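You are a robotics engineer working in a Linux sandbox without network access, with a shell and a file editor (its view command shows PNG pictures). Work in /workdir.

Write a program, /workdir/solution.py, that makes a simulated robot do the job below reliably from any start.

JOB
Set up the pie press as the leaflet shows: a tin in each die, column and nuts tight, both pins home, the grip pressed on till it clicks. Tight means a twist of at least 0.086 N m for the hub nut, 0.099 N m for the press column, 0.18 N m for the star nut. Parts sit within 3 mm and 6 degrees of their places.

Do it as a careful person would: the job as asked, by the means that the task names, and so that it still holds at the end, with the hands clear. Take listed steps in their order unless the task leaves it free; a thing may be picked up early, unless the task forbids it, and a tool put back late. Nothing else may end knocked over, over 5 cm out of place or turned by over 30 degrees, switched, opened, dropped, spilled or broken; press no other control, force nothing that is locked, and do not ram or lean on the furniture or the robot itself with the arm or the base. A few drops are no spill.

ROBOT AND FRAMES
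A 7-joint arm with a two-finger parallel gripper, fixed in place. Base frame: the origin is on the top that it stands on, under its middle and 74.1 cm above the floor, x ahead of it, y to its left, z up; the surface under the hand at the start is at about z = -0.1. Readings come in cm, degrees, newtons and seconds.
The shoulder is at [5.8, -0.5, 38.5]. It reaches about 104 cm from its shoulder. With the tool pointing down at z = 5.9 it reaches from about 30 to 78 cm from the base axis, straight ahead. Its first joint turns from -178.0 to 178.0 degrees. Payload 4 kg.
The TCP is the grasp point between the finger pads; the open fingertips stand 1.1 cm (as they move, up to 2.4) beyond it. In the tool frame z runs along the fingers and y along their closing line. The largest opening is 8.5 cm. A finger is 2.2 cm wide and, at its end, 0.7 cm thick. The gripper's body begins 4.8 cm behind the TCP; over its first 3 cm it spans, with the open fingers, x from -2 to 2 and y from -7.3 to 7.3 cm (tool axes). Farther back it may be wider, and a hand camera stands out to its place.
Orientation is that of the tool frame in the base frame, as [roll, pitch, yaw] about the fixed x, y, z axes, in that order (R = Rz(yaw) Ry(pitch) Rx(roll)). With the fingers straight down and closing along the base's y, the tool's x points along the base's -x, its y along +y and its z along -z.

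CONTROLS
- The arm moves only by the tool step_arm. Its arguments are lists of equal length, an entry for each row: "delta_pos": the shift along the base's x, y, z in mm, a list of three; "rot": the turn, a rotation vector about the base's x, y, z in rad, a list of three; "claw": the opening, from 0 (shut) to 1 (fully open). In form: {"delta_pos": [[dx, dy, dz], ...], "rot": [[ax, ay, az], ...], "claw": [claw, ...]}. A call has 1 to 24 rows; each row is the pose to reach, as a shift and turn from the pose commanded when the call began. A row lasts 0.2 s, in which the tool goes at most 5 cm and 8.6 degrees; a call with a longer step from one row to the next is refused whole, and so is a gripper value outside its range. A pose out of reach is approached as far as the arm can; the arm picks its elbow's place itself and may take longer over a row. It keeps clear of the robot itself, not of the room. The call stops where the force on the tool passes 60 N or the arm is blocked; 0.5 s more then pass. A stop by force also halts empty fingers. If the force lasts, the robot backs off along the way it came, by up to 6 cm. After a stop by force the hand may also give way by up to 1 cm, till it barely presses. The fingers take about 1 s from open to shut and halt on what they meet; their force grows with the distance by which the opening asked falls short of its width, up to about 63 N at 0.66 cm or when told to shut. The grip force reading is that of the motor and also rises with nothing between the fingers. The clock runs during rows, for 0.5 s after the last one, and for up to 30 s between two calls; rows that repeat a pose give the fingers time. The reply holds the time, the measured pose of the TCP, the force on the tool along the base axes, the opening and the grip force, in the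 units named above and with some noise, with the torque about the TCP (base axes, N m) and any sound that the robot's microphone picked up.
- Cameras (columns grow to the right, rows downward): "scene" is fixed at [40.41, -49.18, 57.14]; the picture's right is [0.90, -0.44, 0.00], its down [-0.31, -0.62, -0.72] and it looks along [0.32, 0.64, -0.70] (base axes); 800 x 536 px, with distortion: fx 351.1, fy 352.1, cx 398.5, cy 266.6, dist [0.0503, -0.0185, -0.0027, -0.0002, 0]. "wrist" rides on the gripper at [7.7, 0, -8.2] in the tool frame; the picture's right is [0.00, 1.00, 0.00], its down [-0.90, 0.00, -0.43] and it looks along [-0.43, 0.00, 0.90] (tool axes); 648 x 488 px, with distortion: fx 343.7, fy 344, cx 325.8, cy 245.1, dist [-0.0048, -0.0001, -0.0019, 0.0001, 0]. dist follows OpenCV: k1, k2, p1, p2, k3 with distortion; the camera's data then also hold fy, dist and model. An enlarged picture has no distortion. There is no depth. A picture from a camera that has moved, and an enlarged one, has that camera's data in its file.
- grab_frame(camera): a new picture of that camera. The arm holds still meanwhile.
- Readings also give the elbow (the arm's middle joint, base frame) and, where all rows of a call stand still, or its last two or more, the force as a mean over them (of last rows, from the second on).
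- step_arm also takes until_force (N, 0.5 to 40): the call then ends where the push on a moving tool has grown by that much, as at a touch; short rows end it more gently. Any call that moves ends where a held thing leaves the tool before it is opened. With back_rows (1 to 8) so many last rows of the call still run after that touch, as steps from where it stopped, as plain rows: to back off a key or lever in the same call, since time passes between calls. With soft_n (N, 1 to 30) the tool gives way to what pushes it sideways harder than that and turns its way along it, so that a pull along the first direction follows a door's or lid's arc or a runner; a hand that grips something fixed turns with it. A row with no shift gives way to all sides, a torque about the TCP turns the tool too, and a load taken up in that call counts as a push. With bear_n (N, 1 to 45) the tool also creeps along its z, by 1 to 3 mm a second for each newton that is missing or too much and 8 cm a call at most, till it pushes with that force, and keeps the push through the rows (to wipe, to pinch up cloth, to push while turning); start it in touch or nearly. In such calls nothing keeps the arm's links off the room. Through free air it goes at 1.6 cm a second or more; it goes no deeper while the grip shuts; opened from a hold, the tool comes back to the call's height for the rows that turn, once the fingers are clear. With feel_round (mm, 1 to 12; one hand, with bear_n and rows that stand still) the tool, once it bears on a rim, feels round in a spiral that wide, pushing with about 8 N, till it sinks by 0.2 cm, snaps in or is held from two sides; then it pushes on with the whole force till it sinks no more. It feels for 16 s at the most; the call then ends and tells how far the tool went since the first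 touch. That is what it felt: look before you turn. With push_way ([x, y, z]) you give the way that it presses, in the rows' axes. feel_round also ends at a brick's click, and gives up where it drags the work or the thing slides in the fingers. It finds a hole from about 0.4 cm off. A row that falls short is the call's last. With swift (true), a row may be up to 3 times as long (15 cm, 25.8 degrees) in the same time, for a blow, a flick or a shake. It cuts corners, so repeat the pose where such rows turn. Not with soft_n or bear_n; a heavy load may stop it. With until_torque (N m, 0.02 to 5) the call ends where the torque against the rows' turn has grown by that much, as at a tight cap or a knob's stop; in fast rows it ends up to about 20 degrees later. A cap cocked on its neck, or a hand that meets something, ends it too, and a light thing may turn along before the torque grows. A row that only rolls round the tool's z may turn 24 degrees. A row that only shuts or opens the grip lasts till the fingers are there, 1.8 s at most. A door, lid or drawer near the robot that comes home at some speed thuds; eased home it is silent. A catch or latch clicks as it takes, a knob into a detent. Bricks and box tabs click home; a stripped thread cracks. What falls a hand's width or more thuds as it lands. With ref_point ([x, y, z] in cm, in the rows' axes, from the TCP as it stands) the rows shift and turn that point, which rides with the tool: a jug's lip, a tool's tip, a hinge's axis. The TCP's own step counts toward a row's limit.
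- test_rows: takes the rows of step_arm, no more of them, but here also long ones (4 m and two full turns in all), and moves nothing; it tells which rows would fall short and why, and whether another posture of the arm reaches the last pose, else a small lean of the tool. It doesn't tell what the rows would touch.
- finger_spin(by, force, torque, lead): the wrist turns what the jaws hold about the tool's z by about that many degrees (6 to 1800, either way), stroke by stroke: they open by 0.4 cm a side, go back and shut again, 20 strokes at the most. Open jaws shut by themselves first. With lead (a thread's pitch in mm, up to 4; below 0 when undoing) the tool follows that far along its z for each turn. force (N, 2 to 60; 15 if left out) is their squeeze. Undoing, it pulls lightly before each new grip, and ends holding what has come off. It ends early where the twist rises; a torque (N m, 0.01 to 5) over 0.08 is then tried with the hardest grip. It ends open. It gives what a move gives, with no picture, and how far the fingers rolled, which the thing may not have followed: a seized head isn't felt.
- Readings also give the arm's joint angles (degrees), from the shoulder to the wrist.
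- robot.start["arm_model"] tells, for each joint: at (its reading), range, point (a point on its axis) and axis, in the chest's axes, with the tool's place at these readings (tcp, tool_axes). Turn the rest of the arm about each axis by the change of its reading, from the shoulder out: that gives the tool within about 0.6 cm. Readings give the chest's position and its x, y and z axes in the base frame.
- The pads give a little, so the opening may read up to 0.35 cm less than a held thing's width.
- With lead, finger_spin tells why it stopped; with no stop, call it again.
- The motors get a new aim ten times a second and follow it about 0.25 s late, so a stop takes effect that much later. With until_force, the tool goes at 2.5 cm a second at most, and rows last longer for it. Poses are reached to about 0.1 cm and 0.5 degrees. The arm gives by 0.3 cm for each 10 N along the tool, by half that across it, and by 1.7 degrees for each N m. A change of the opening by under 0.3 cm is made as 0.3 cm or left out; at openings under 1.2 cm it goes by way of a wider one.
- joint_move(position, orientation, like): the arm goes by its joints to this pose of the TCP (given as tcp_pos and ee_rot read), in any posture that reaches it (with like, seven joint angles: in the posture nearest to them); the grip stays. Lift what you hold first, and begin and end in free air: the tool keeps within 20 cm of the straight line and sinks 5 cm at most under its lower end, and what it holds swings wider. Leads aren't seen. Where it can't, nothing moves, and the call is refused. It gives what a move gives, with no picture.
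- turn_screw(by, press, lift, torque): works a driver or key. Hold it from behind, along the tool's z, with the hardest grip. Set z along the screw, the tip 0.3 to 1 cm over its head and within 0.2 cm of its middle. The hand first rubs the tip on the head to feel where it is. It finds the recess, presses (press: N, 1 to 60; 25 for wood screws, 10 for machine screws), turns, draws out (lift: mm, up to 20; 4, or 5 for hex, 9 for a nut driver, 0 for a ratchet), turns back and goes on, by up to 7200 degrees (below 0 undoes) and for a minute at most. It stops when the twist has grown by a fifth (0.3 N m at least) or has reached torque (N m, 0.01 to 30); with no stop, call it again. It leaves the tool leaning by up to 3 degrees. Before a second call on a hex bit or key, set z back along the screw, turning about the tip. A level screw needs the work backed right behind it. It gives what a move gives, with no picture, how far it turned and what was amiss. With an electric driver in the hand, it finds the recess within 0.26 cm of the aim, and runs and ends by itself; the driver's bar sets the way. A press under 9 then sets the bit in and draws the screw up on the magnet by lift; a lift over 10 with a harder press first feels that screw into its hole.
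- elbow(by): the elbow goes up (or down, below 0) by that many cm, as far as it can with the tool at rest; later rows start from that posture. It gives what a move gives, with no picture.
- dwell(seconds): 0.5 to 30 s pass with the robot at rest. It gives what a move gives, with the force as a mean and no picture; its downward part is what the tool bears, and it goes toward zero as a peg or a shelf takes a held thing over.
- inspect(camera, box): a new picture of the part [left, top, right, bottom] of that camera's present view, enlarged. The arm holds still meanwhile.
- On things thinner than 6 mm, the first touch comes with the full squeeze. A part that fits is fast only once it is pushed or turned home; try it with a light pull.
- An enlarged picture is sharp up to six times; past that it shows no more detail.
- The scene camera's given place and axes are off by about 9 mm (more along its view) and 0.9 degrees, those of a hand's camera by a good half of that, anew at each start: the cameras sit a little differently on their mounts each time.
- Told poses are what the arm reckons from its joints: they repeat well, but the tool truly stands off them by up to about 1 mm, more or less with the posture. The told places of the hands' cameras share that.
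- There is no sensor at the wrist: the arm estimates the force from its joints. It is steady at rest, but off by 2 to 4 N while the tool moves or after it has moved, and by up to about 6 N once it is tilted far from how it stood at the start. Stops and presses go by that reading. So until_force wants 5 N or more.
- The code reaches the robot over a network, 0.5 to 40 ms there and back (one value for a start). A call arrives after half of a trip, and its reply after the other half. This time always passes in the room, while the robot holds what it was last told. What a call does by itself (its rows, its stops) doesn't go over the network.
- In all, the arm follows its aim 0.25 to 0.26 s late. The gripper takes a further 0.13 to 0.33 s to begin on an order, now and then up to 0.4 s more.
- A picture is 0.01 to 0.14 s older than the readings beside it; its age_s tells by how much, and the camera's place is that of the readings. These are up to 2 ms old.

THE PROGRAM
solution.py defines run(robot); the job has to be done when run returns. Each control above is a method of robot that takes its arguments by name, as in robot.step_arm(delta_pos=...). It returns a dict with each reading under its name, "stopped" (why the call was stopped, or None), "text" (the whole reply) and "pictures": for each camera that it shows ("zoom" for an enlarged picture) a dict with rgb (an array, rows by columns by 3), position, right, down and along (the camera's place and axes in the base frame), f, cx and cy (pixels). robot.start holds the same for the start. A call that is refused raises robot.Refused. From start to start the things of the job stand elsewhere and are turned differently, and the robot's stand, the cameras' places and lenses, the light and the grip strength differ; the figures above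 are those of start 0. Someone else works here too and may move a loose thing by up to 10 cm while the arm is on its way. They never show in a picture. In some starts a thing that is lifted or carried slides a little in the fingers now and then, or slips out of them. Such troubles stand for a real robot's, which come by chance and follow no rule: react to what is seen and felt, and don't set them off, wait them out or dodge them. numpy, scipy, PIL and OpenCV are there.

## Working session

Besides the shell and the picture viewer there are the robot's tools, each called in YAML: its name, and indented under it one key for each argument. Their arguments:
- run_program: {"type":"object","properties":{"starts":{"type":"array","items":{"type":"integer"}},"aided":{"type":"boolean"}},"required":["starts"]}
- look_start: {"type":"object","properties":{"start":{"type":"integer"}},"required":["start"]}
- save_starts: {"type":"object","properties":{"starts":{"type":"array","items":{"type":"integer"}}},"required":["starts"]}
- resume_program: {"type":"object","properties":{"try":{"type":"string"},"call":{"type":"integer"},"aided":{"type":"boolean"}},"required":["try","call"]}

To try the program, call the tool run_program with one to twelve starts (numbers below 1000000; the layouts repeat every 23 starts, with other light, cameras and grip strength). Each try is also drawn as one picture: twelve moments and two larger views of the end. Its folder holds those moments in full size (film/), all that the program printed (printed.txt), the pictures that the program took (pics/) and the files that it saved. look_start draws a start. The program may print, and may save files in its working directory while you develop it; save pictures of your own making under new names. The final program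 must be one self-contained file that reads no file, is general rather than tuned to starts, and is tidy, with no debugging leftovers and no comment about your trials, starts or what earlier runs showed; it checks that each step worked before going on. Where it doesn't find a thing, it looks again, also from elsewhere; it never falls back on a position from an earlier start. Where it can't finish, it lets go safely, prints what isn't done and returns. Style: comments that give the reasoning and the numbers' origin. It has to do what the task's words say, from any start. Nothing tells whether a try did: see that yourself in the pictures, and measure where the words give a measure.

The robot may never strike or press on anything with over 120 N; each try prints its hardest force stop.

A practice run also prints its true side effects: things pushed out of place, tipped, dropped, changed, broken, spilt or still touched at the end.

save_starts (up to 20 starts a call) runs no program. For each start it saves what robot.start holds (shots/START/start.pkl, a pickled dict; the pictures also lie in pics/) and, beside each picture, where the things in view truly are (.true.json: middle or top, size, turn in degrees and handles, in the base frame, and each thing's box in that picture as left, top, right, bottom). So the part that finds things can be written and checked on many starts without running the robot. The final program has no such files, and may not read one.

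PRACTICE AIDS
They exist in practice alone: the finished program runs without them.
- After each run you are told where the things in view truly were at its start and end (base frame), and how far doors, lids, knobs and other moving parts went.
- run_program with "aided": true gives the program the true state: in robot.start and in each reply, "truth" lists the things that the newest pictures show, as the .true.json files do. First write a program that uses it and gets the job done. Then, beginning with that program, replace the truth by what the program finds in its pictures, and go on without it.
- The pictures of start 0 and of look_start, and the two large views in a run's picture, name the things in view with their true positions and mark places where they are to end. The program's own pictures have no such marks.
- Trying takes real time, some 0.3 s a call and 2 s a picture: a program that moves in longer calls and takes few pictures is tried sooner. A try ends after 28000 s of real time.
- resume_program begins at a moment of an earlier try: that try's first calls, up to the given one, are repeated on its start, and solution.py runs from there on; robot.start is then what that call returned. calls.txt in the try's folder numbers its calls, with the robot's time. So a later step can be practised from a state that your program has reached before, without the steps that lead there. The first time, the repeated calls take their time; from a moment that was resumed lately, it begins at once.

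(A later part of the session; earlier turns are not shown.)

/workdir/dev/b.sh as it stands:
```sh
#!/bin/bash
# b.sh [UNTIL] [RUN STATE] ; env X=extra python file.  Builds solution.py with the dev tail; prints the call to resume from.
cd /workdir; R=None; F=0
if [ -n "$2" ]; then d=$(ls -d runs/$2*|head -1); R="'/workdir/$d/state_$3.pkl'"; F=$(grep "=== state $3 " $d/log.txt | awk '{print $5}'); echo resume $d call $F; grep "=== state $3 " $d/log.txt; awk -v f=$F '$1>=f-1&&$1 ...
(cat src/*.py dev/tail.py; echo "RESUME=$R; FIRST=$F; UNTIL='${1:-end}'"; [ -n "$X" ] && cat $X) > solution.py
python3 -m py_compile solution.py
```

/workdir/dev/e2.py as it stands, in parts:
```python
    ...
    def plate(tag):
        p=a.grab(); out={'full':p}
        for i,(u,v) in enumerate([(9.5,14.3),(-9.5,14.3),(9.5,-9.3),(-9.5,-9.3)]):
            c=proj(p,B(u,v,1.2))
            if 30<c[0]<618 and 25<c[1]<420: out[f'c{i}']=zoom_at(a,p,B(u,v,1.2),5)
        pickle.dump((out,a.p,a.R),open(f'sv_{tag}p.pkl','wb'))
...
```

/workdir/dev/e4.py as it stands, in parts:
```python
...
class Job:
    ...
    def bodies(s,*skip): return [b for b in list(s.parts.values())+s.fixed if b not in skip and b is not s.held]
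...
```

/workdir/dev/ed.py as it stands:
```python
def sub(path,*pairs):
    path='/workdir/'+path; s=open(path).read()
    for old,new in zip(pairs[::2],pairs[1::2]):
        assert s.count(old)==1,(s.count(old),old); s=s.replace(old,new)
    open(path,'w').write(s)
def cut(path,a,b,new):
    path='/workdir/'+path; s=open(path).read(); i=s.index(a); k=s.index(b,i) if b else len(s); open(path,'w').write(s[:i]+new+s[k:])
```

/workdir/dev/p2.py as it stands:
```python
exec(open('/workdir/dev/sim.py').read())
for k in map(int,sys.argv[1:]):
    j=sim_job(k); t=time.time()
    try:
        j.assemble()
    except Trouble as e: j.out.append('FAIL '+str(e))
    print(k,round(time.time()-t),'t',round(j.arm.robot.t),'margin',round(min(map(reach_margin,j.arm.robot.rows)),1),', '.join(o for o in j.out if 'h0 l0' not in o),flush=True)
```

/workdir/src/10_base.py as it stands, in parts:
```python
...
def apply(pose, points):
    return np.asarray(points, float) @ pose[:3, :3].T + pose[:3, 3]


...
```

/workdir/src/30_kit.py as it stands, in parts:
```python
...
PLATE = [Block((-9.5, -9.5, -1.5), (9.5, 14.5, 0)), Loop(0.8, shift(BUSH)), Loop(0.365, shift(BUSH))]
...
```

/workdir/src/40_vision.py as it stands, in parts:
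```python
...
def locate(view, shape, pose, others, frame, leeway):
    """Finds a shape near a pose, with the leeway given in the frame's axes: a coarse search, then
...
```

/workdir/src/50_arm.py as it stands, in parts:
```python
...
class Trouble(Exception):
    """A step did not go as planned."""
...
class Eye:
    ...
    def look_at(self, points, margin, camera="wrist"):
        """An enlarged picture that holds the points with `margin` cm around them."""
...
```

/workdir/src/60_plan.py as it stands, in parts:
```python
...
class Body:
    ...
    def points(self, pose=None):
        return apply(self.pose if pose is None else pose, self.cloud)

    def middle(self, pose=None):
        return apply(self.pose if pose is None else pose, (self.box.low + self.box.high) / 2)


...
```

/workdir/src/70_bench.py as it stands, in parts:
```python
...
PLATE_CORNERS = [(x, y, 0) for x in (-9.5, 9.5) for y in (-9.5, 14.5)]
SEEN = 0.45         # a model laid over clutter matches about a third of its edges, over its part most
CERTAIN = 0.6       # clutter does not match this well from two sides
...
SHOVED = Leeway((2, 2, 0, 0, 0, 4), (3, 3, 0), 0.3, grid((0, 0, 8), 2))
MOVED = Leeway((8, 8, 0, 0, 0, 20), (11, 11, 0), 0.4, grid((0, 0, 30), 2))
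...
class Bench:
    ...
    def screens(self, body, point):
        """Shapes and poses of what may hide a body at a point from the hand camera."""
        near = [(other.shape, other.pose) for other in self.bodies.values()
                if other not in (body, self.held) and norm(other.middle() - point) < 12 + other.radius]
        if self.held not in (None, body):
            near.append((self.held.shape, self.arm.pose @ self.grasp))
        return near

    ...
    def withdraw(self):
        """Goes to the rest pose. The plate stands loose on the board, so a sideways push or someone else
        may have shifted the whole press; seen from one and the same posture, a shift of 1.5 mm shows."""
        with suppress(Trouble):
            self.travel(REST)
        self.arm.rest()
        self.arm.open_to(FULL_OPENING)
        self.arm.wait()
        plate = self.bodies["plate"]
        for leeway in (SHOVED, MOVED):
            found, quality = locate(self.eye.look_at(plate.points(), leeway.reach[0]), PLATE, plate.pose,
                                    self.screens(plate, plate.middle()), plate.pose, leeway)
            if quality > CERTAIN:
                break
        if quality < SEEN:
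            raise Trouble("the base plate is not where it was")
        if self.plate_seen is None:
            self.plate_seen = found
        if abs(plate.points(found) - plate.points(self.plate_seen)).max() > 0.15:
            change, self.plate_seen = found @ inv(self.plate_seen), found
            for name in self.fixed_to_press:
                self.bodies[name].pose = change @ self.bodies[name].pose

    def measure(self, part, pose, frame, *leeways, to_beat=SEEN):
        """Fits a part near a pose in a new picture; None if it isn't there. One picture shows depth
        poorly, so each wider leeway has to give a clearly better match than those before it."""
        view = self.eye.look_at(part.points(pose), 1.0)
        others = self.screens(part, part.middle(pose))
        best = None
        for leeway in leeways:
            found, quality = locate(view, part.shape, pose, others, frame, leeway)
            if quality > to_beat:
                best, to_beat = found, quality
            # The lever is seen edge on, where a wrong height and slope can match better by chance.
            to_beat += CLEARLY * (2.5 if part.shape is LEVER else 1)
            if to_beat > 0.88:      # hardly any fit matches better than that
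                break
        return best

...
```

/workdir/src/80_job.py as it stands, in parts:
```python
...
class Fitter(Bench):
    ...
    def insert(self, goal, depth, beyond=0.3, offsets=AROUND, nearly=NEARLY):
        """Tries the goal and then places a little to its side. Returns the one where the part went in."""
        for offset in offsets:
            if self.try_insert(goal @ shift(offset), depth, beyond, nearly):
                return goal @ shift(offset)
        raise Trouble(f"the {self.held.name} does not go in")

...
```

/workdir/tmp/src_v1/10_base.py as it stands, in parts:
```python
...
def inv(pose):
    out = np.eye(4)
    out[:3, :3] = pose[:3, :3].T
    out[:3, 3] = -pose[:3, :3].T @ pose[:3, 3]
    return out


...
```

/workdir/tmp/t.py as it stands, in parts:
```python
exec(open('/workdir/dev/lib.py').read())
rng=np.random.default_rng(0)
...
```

```bash
cd /workdir && grep -h "^ plate " runs/03[01]_*/log.txt | awk '{print $2}' | sort -n | uniq -c | head -8; cat > tmp/e.py <<'EOF'
import sys; sys.path.insert(0,'/workdir/dev')
from ed import *
cut('src/70_bench.py','        for leeway in (SHOVED, MOVED):','    def measure(self','''        for leeway in (SHOVED, MOVED, SHOVED):
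            found, quality = locate(self.eye.look_at(plate.points(), leeway.reach[0]), PLATE, plate.pose,
                                    self.screens(plate, plate.middle()), plate.pose, leeway)
            if quality > SEEN:
                self.follow_plate(found)
            if quality > CERTAIN and leeway is SHOVED:
                break
        if quality < SEEN:
            raise Trouble("the base plate is no longer to be seen")

    def follow_plate(self, seen):
        if self.plate_seen is None:
            self.plate_seen = seen
        if abs(apply(seen, PLATE_CORNERS) - apply(self.plate_seen, PLATE_CORNERS)).max() > 0.15:
            change, self.plate_seen = seen @ inv(self.plate_seen), seen
            for name in self.fixed_to_press:
                self.bodies[name].pose = change @ self.bodies[name].pose

''')
EOF
python3 tmp/e.py; awk 'length>120' src/*.py; cat src/60_plan.py src/65_room.py
```

```text
      1 0.68
      1 0.71
      1 0.72
      4 0.73
      7 0.74
     15 0.75
     12 0.76
     14 0.77


# ---------------------------------------------------------------------------
# Parts, and ways to hold them.
# ---------------------------------------------------------------------------

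GAP = 0.6           # how much wider than a part the fingers open at the least
NEARLY = 0.25       # a part this near its place is there; the job allows 0.3


class Hold:
    """A way to pinch a part: the fingers close across `width` round `point` and their tips pass it
    by `bite`. At a lean of 0 they point along the part's -z and close along its y, or along its z
    if `endwise`; `spins` turn all that about the part's z."""

    def __init__(self, point, width, bite, leans=range(0, 181, 15), spins=range(0, 360, 10), endwise=False):
        self.point, self.width, self.bite, self.spins = vec(*point), width, bite, np.array(spins)
        self.endwise = endwise
        self.stances = [turn(roll * X) @ turn(-lean * Y) @ DOWN @ shift((bite - fingertip(width)) * Z)
                        for lean in sorted({wrap(sign * lean) for lean in leans for sign in (-1, 1)}, key=abs)
                        for roll in ((90, -90) if endwise else (0,))]

    def tools(self, stance):
        """The tool's poses in the part's frame, one for each spin."""
        return [shift(self.point) @ turn(spin * Z) @ stance for spin in self.spins]

    def depth(self, points):
        """How far inside the pads' edges a part's points, given in the tool frame, touch both pads."""
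        x, y, z = points.T
        inside = np.minimum(1.1 - abs(x), fingertip(self.width) - z)
        return min(inside[side * y > self.width / 2 - 0.25].max(initial=0) for side in (-1, 1))


class Body:
    """Something with a shape and a pose in the base frame."""

    def __init__(self, name, shape, pose):
        self.name, self.shape, self.pose = name, shape, pose
        self.cloud = surface_of(shape)
        self.box = Block(self.cloud.min(0), self.cloud.max(0))
        self.radius = np.linalg.norm(self.cloud - self.middle(np.eye(4)), axis=1).max()

    def points(self, pose=None):
        return apply(self.pose if pose is None else pose, self.cloud)

    def middle(self, pose=None):
        return apply(self.pose if pose is None else pose, (self.box.low + self.box.high) / 2)


class Part(Body):
    """A loose part, with its holds from the best to the worst. It rests on a flat top with one of
    its directions `ups` pointing up, and looks the same after a turn of `repeat` about its z (0: any
    turn). The fingers are asked to close `squeeze` under its width; 1 cm gives their full force."""

    def __init__(self, name, shape, pose, ups, holds, repeat=0, squeeze=1.0, mass=0.1):
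        super().__init__(name, shape, pose)
        self.ups = [unit(up) for up in ups]
        self.holds, self.repeat, self.squeeze, self.mass = holds, repeat, squeeze, mass
        self.kind = name.rstrip(" 1234").split()[-1]    # parts of a kind can be taken for each other
        self.lost_at = None     # its last pose, for as long as it is missing
        self.seat = None        # where it belongs, once its turn has come

    def gap(self, hold):
        """Where the board presents a part, there is room to open the fingers wider."""
        return 2 * GAP if hold is self.holds[0] else GAP

    def holds_for(self, pose):
        """The holds by which it can be left at a pose. A pad over its end keeps a round part out of its seat."""
        seating = self.seat is not None and norm(place(pose) - place(self.seat)) < 2
        return [hold for hold in self.holds if not (seating and hold.endwise and self.repeat < 360)]

    def sits_at(self, pose):
        return norm(self.middle() - self.middle(pose)) < NEARLY and norm(swing(pose[:3, 2], self.pose[:3, 2])) < 5

    def is_entered(self):
        """Whether it is on its way into its seat, near enough to be caught there."""
        if self.seat is None:
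            return False
        x, y, z = place(inv(self.seat) @ self.pose)
        return np.hypot(x, y) < 0.5 and z < 3.2 and norm(swing(self.seat[:3, 2], self.pose[:3, 2])) < 20

    def centre_on(self, seat):
        """A round seat fixes all but the part's turn, and more exactly than a picture does."""
        self.pose = seat @ turn(heading((inv(seat) @ self.pose)[:3, 0]) * Z)

    def centred(self, attitude):
        return shift(-self.middle(attitude)) @ attitude

    def resting(self, step):
        """Its attitudes on a flat top, `step` degrees apart, as poses with its middle at the origin."""
        return [self.centred(turn(yaw * Z) @ turn(swing(up + 1e-9 * X, Z))) for up in self.ups
                for yaw in np.arange(0, 360 if abs(up[2]) < 1 else self.repeat or 1, step)]

    def leaning(self, step):
        """Likewise, the attitudes that it may take with one side up on something, by up to 40 degrees."""
        attitudes = [turn(yaw * Z) @ turn(-tilt * Y) @ turn(spin * Z)
                     for tilt in np.arange(step, 180, step) for spin in np.arange(0, self.repeat or 1, step)
                     for yaw in np.arange(0, 360, step / np.sin(np.radians(tilt)))]
        return [self.centred(attitude) for attitude in attitudes
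                if (self.ups @ attitude[2, :3]).max() > np.cos(np.radians(40))]


def lay_out(press):
    """The parts where the board presents them, and the fixed things. A part's place on the board
    only says where to look first: each is found in a picture before it is touched. Its first hold
    is the one for that place; the others are for when it has fallen over."""
    def at(x, y, z=0.0):
        return press @ shift(x, y, BOARD + z)

    def along(axis, places, width, bites, **options):
        return [Hold(where * axis, width, bite, **options) for bite in bites for where in places]

    steep, across_x, across_y, lobes = range(0, 75, 5), (90, 270), (0, 180), range(0, 360, 60)
    parts = [
        Part("column", COLUMN, at(16, 11.5), [Z, (1, 0, -0.05)],
             [Hold(11.6 * Z, 2.19, 1.7, [0])] + along(Z, (7.5, 5, 10, 2.5, 12), 2.19, [0.6]), mass=0.4),
        Part("sleeve", SLEEVE, at(23.5, 11.5), [Z, X, -Z],
             [Hold(5.6 * Z, 3.15, 0.5, [0])] + along(Z, (4, 2.2, 5.4, 0.8), 3.15, [0.7])
             + [Hold(3.1 * Z, 6.2, 0.6, [0], endwise=True)]),
        Part("washer", WASHER, at(-17, 4, 0.8), [Z],
             [Hold(0.15 * Z, 4.0, 0.7, [0]), Hold(0.15 * Z, 4.0, 0.06, [0])], squeeze=0.5),
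        Part("turntable", TURNTABLE, at(-32.5, 5.5, 0.8), [Z], along(Z, [2.7], 2.96, (0.85, 0.3), leans=steep),
             repeat=90, mass=0.6),
        Part("hub nut", HUB_NUT, at(-17, 11.5), [Z, X, -Z],
             [Hold(1.2 * Z, 2.95, 0.9, [0, 10])] + along(Z, [1.2], 2.95, (0.4, -0.15))
             + [Hold(0.9 * Z, 1.8, 0.5, [0], endwise=True)]),
        Part("index pin", INDEX_PIN, at(13.5, -12.5, 0.2), [X],
             [Hold(3.4 * Z, 1.6, 0.75), Hold(3.5 * Z, 1.6, 0.2), Hold(3.25 * Z, 1.6, -0.05, [45]),
              Hold(2.1 * Z, 4.2, 0.6, [0], endwise=True), Hold(1.1 * Z, 0.6, 0.3)]),
        Part("punch", PUNCH, at(39, 4), [Z, (1, 0, -0.225)],
             [Hold(8 * Z, 1.2, 1.5, [0, 10, 20])] + along(Z, (5, 6.5, 8.5), 1.2, [0.5]) + [Hold(2.4 * Z, 4.25, 0.8)]),
        Part("head", HEAD, at(31, 11), [Z, (1, 0.06, 0), (-1, 0.06, 0), (0, 0.73, -0.68), (0, 0.13, -1)],
             [Hold((0, -3.1, 4.4), 2.18, 1.4, [0, 10, 20, 30], across_x), Hold((0, -3.2, 2.5), 2.18, 0, spins=across_x),
              Hold((0, -1.25, 4.4), 6.09, 0.6, spins=across_y), Hold(3.2 * Z, 3.58, 0.8, spins=across_x),
              Hold((0, -0.9, 3.19), 6.37, 0.8, [0], endwise=True), Hold((0, -6.4, 1.17), 2.33, 0.8, [0], endwise=True)],
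             repeat=360),
        Part("lever", LEVER, at(15.5, 4.5, 1.5), [Z, X, -X, -Y],
             [Hold(-2.6 * Y, 0.99, 0.5, [0], across_x)] + along(-Y, (3.2, 4.2, 1), 0.99, (0.2, -0.25), spins=across_x)
             + along(-Y, (3.2, 4.2, 1), 1.4, (0.35, 0, -0.55), spins=[0], endwise=True)
             + [Hold(-6.6 * Y, 0.79, 0.3, spins=across_x), Hold(-6.6 * Y, 0.79, 0.3, spins=[0], endwise=True)],
             repeat=360),
        Part("star nut", STAR_NUT, at(39, 11.5), [Z, Y, -Z],
             [Hold(1.2 * Z, 3.3, 0.85, [0, 5, 10, 15], lobes)] + along(Z, [1.1], 3.3, (0.4, -0.15), spins=lobes)
             + along(Z, [1.1], 3.5, (0.4, -0.15), spins=range(30, 360, 60))
             + [Hold(0.89 * Z, 1.78, 0.5, [0], endwise=True)], repeat=60),
        Part("pivot pin", PIVOT_PIN, at(26.8, -5.5, 1.6) @ Z_TO_X, [X],
             [Hold(4.9 * Z, 1.6, 0.7, [90]), Hold(4.9 * Z, 1.6, 0.4), Hold(4.1 * Z, 1.6, 0.35),
              Hold(2.5 * Z, 5.0, 0.6, [0], endwise=True), Hold(1.8 * Z, 0.6, 0.3)]),
        Part("grip", GRIP, at(22.57, 4.2, 1.76) @ Z_TO_FRONT, [(1, 0, 0.028)],
             [Hold(4.4 * Z, 2.3, 1.05, [90]), Hold(4.4 * Z, 2.3, 0.5), Hold(7.5 * Z, 2.55, 0.6),
              Hold(1.3 * Z, 2.1, 0.6)])]
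    for k, spot in enumerate([(-16, -4.5), (-21, -12.5), (-30, -12.5), (-39, -12.5)], 1):
        parts.append(Part(f"die {k}", DIE, at(*spot), [Z, X, -Z],
                          [Hold(2.15 * Z, 5.75, 0.6, steep)] + along(Z, (2.0, 1.1), 5.75, [0.5])
                          + [Hold(1.35 * Z, 2.69, 0, [0], endwise=True)], mass=0.15))
    for k, spot in enumerate([(21, -13), (30, -13), (39, -13), (39, -4.5)], 1):
        # The thin tins are squeezed less; by how they are turned, the fingers halt at 4.85 to 5.1 cm.
        parts.append(Part(f"tin {k}", TIN, at(*spot), [Z, (1, 0, -0.1), -Z],
                          [Hold(2.1 * Z, 5.1, 1.0, [0]), Hold(2.1 * Z, 5.1, 0.45), Hold(0.5 * Z, 5.1, 1.1, [135])],
                          squeeze=0.58))

    def peg(radius, height):
        return Lathe([(0, 0), (radius, 0), (radius, height), (0, height)])

    stand = Lathe([(0, 0), (1.3, 0), (1.3, 0.8), (0.55, 0.8), (0.45, 1.8), (0, 1.8)])
    rests = [("washer's stand", at(-17, 4), stand), ("turntable's stand", at(-32.5, 5.5), stand),
             ("column's peg", at(16, 11.5), peg(0.42, 0.8)), ("sleeve's peg", at(23.5, 11.5), peg(1.0, 0.8)),
             ("hub nut's peg", at(-17, 11.5), peg(0.32, 0.8)), ("star nut's peg", at(39, 11.5), peg(0.32, 0.8)),
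             ("index pin's holder", at(13.5, -12.5), peg(0.9, 2.52)),
             ("lever's rest", at(15.5, 1.9), Block((-0.45, -2.85, 0), (0.45, 2.85, 0.78))),
             ("grip's front rest", at(22.57, 3.0), Block((-1.5, -0.3, 0), (1.5, 0.3, 1.8))),
             ("grip's rear rest", at(22.57, -3.3), Block((-1.7, -0.3, 0), (1.7, 0.3, 1.8))),
             ("pivot pin's front rest", at(27.9, -5.5), Block((-0.3, -0.7, 0), (0.3, 0.7, 1.5))),
             ("pivot pin's rear rest", at(31.0, -5.5), Block((-0.55, -0.45, 0), (0.55, 0.45, 0.77)))]
    fixed = [Body("plate", PLATE, press), Body("spindle", SPINDLE, press), Body("stud", STUD, press)]
    fixed += [Body(name, [solid], pose) for name, pose, solid in rests]
    return {body.name: body for body in parts + fixed}


# ---------------------------------------------------------------------------
# Room for the hand and for the parts.
# ---------------------------------------------------------------------------

def box_distances(points, low, high):
    """The distances from points to boxes; below zero inside."""
    outside = np.maximum(low - points, points - high)
    return np.linalg.norm(np.maximum(outside, 0), axis=-1) + np.minimum(outside.max(-1), 0)


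def limits(boxes):
    """The low and the high corners of boxes, as one array."""
    return np.float32([[box.low for box in boxes], [box.high for box in boxes]])


@cache
def hand_limits(*openings):
    return limits([box for opening in openings for box in hand_shape(opening)])


# Taking a part with `tool` (a pose in its frame) and leaving it at the pose `end`.
Transfer = namedtuple("Transfer", "cost hold tool end", defaults=[np.inf, None, None, None])
BOX_CORNERS = np.array(list(np.ndindex(2, 2, 2)), np.float32)
CELL, CELLS = 0.5, 520      # the map of heights reaches 130 cm each way from the robot


class Room:
    """Tells where the hand and a part can go among the bodies. The hand keeps in front of the
    board's y = `rear`, and away from the `blocked` tool poses."""

    def __init__(self, board, bodies, rear, blocked):
        self.board, self.rear, self.blocked = board, rear, blocked
        self.clouds = [np.float32(body.points()) for body in bodies]
        self.middles = np.array([(c.min(0) + c.max(0)) / 2 for c in self.clouds])
        self.radii = np.array([np.linalg.norm(c - m, axis=1).max() for c, m in zip(self.clouds, self.middles)])
        self.known_costs = {}

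    def gaps(self, pose, boxes, enough):
        """Gaps from each box at the pose to the surroundings (first row) and to each body nearer than `enough`."""
        low, high = boxes[:, :, None]
        corners = apply(inv(self.board) @ pose, low + BOX_CORNERS * (high - low))
        x, y, height = np.moveaxis(corners - BOARD_LOW * Z, -1, 0)
        to_rear = 0.89 * (self.rear - y) + 0.45 * height    # that limit leans back much as the leaflet does
        rows = [np.min([box_distances(corners, BOARD_LOW, BOARD_HIGH), height, to_rear, SIDE_WALL - x], (0, 2))]
        back = np.float32(inv(pose))
        nears = box_distances(apply(back, self.middles), low, high) < self.radii + enough
        for cloud, near in zip(self.clouds, nears.T):
            if near.any():
                points = cloud @ back[:3, :3].T + back[:3, 3]
                points = points[((points > low[near].min(0) - enough) & (points < high[near].max(0) + enough)).all(1)]
                rows.append(np.full(len(near), float(enough)))
                rows[-1][near] = box_distances(points, low[near], high[near]).min(1, initial=enough)
        return np.array(rows)

    def cost(self, tool, openings, mass=0.0):
        """What speaks against working at this tool pose; infinite if it can't be. One point stands
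        for 12 degrees of lean, and the other terms are weighed against that."""
        if tool[2, 2] > -0.24:      # leant by over 76 degrees, the wrist would lie on the table
            return np.inf
        margin = min(reach_margin(tool), reach_margin(tool @ shift(-3 * Z)))
        if margin < 0 or any(norm(place(tool) - place(pose)) < 1 and norm(turn_between(tool, pose)) < 25
                             for pose in self.blocked):
            return np.inf
        lean, twist = lean_and_twist(tool)
        cost = (norm(lean) / 12 + abs(twist - 30) / 150 + 3 * max(0, 1 - margin / 3) ** 2
                + 100 * max(0, shoulder_load(tool, mass) - 0.94))
        boxes = hand_limits(*openings)
        # The fingers' boxes are exact and have to come close; the rest of the hand is known less well.
        finger = boxes[0, :, 2] > -4
        least, ample = np.where(finger, 0.02, 0.15), np.where(finger, 0.7, 2.0)
        for back in (0, 1.2, 3):
            gaps = self.gaps(tool @ shift(-back * Z), boxes, 2.0)
            if (gaps < least).any():
                return np.inf
            tight = np.maximum(0, 1 - gaps / ample) ** 2
            cost += 2 * (tight[:, finger].max(1).sum() + tight[:, ~finger].max(1).sum())
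        return cost

    def costs(self, part, pose, hold, stance, gap):
        """The costs of all spins of a hold on a part at a pose, with the fingers opening by `gap`."""
        key = pose.tobytes(), hold, stance.tobytes(), gap
        if key not in self.known_costs:
            low, high = hand_limits(hold.width + 0.8)[:, :, None]
            costs = []
            for tool in hold.tools(stance):
                cost = self.cost(pose @ tool, (hold.width, hold.width + gap), part.mass)
                if cost < np.inf:
                    points = part.points(inv(tool))
                    if hold.depth(points) < 0.1 or box_distances(points, low, high).min() < 0.1:
                        cost = np.inf
                costs.append(cost)
            self.known_costs[key] = np.array(costs)
        return self.known_costs[key]

    def transfer(self, part, start, end):
        """The best way to take a part at one pose and leave it at another, turned as its shape allows."""
        best = Transfer()
        for rank, hold in enumerate(part.holds_for(end)):
            change = hold.spins - hold.spins[:, None]
            extra = 3 * rank ** 0.5 + abs(wrap(change)) / 400 + np.where(change % (part.repeat or 1), np.inf, 0)
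            for stance in hold.stances:
                take = self.costs(part, start, hold, stance, part.gap(hold))
                if take.min() < best.cost:
                    total = take[:, None] + self.costs(part, end, hold, stance, GAP) + extra
                    i, j = np.unravel_index(total.argmin(), total.shape)
                    if total[i, j] < best.cost:
                        best = Transfer(total[i, j], hold, hold.tools(stance)[i], end @ turn(change[i, j] * Z))
            if best.hold:
                break
        return best

    def from_above(self, part):
        """The best way to take a part along its own axis."""
        hold = part.holds[0]
        costs = self.costs(part, part.pose, hold, hold.stances[0], part.gap(hold))
        return Transfer(costs.min(), hold, hold.tools(hold.stances[0])[costs.argmin()], part.pose)

    def detour(self, part, goal):
        """The first of several transfers that take a part to a goal by way of free spots."""
        ends, stops = [(goal, 0.0)], self.free_poses(part)
        for _ in range(3):      # backward from the goal, one more stop each time
            ends = [(stop, min(self.transfer(part, stop, end).cost + rest for end, rest in ends)) for stop in stops]
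            ends = [(stop, rest) for stop, rest in ends if rest < np.inf]
            firsts = [(self.transfer(part, part.pose, stop), rest) for stop, rest in ends]
            first = min(firsts, key=lambda pair: pair[0].cost + pair[1], default=[Transfer()])[0]
            if first.hold or not ends:
                break
        return first

    @cached_property
    def relief(self):
        """The height of table, board and bodies over a grid of cells."""
        heights = np.full((CELLS, CELLS), self.board[2, 3] + BOARD_LOW[2], np.float32)
        points = np.vstack(self.clouds + [apply(self.board, Block(BOARD_LOW, BOARD_HIGH).surface(CELL))])
        np.maximum.at(heights, self.cells(points), points[:, 2])
        return cv2.morphologyEx(heights, cv2.MORPH_CLOSE, np.ones((3, 3)))

    @staticmethod
    def cells(points):
        return tuple(np.clip(points[..., axis] / CELL + CELLS / 2, 0, CELLS - 1).astype(int) for axis in (0, 1))

    def settled(self, points, shifts):
        """The shifts, each with the height at which the points come to rest on what is beneath."""
        points = points[np.argsort(points[:, 2])]
        lowest = points[np.unique(np.ravel_multi_index(self.cells(points), (CELLS, CELLS)), return_index=True)[1]]
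        return np.c_[shifts[:, :2], (self.relief[self.cells(lowest + shifts[:, None])] - lowest[:, 2]).max(1)]

    @cached_property
    def spare(self):
        """How far the ground is flat round each cell."""
        flat = cv2.morphologyEx(self.relief, cv2.MORPH_GRADIENT, np.ones((3, 3))) < 0.05
        return CELL * cv2.distanceTransform(np.uint8(flat), cv2.DIST_L2, 5)

    def laid_flat(self, part, pose):
        """A measured pose, or the one next to it in which the part lies flat on what is beneath. A thin
        part can only be pinched if its height is exact, and what it lies on tells that best."""
        spun = pose if part.repeat else pose @ turn(heading(pose[2, :3]) * Z)
        for up in part.ups:
            flat = turn_about(part.middle(pose), swing(spun[:3, :3] @ up, Z)) @ pose
            # The map's cells are coarse, so a wall right beside the part may seem to be under it.
            rise = min(self.settled(part.points(flat), grid((CELL, CELL, 0), CELL))[:, 2], key=abs)
            if abs(part.points(flat) + rise * Z - part.points(pose)).max() < 0.35:
                return shift(rise * Z) @ flat
        return pose

    def way_out(self, part):
        """The level direction that leads to most room for a part, through nothing and not off the
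        table. A part that is caught on all sides is tipped in a hollow, and has to go back upright."""
        def overlap(way):
            return np.maximum(self.relief[self.cells(points + way)] - points[:, 2] - NEARLY, 0).mean()

        points, best = part.points(), (-np.inf, -part.pose[:3, 2] * (X + Y))
        for angle in range(0, 360, 15):
            for way in np.arange(0.5, 5, 0.5)[:, None] * turn(angle * Z)[:3, 0]:
                at_edge = apply(inv(self.board), part.middle() + way)[1] < BOARD_LOW[1] + 1
                if at_edge or overlap(way) > overlap(0) + 0.01:
                    break
                merit = np.minimum(self.spare[self.cells(points + way)], 3).mean() - 0.1 * norm(way) - 5 * overlap(way)
                if merit > best[0] and norm(way) > 1.2:
                    best = merit, way
        return unit(best[1])

    def free_poses(self, part):
        """For each way that a part can rest, the roomiest flat spot in easy reach, on board or plate."""
        spots = apply(self.board, grid((39, 12, 0), 1.5))
        ease = -abs(np.linalg.norm((spots - SHOULDER)[:, :2], axis=1) - 55) / 12
        poses = []
        for attitude in part.resting(45):
            points = part.points(attitude)
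            room = self.spare[self.cells(points[::3] + spots[:, None])].min(1)
            best = (np.minimum(room, 4) + ease - 9 * (room < 0.5)).argmax()
            if room[best] >= 0.5:
                poses.append(shift(self.settled(points, spots[[best]])[0]) @ attitude)
        return poses

    def route(self, start, goal, load, pace):
        """Poses on a way between two tool poses that rises no higher, and no sooner, than it takes
        to leave 2 cm all round the load: a part that slips out should not fall far."""
        def line(a, b):
            return between(a, b, pace, 6.9)

        if norm((place(goal) - place(start))[:2]) < 4:
            gap = min(self.least_gap(pose, load, 1.1) for pose in (start, goal)) - 0.1
            if all(self.least_gap(pose, load, 1.1) >= gap for pose in line(start, goal)):
                return [goal]
        midway = bearing((place(start) + place(goal)) / 2)
        easy = tool_pose(apply(turn(midway * Z), (55, 0, goal[2, 3])) + SHOULDER * X, midway - 150)
        for way in ([start] + line(start, goal), [start] + line(start, easy) + line(easy, goal)):
            if len(load) > 1:
                way = [shift(min(0, start[2, 3] - pose[2, 3]) * Z) @ pose for pose in way[:-1]] + [goal]
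            heights = vec(*[self.clear_height(pose, load) for pose in way])
            # One climb and one descent, each a pose away from the obstacle.
            heights = np.max([heights, np.r_[heights[1:], 0], np.r_[0, heights[:-1]]], axis=0)
            heights = np.minimum(np.maximum.accumulate(heights), np.maximum.accumulate(heights[::-1])[::-1])
            poses = [shift((height - pose[2, 3]) * Z) @ pose for pose, height in zip(way, heights)]
            if min(map(reach_margin, poses)) > min(0, reach_margin(start), reach_margin(goal)) - 0.5:
                return poses + [goal]
        raise Trouble("there is no clear way for the hand")

    def least_gap(self, tool, load, enough):
        return min(enough, *(self.gaps(tool @ offset, boxes, enough).min() for offset, boxes in load))

    def clear_height(self, tool, load):
        """The lowest height, not under the tool's own, to which the load can come down from above."""
        rise = 20.0     # the press is 17 cm high
        while rise > 0 and (gap := self.least_gap(shift(rise * Z) @ tool, load, 7.0)) > 2.3:
            rise -= gap - 2.0
        return tool[2, 3] + max(rise, 0)
```

```bash
cd /workdir && dev/b.sh && timeout 550 python3 dev/p2.py 1 2>&1 | tail -5
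```

```text
1 29 t 601 margin 1.5 turntable:h0 l55>55 t-2 c13, die 1:h0 l10>10 t106 c3, die 2:h0 l20>20 t3 c5, die 3:h0 l35>35 t-3 c11, die 4:h0 l55>55 t-0 c17, star nut:h0 l5>5 t40 c2
```

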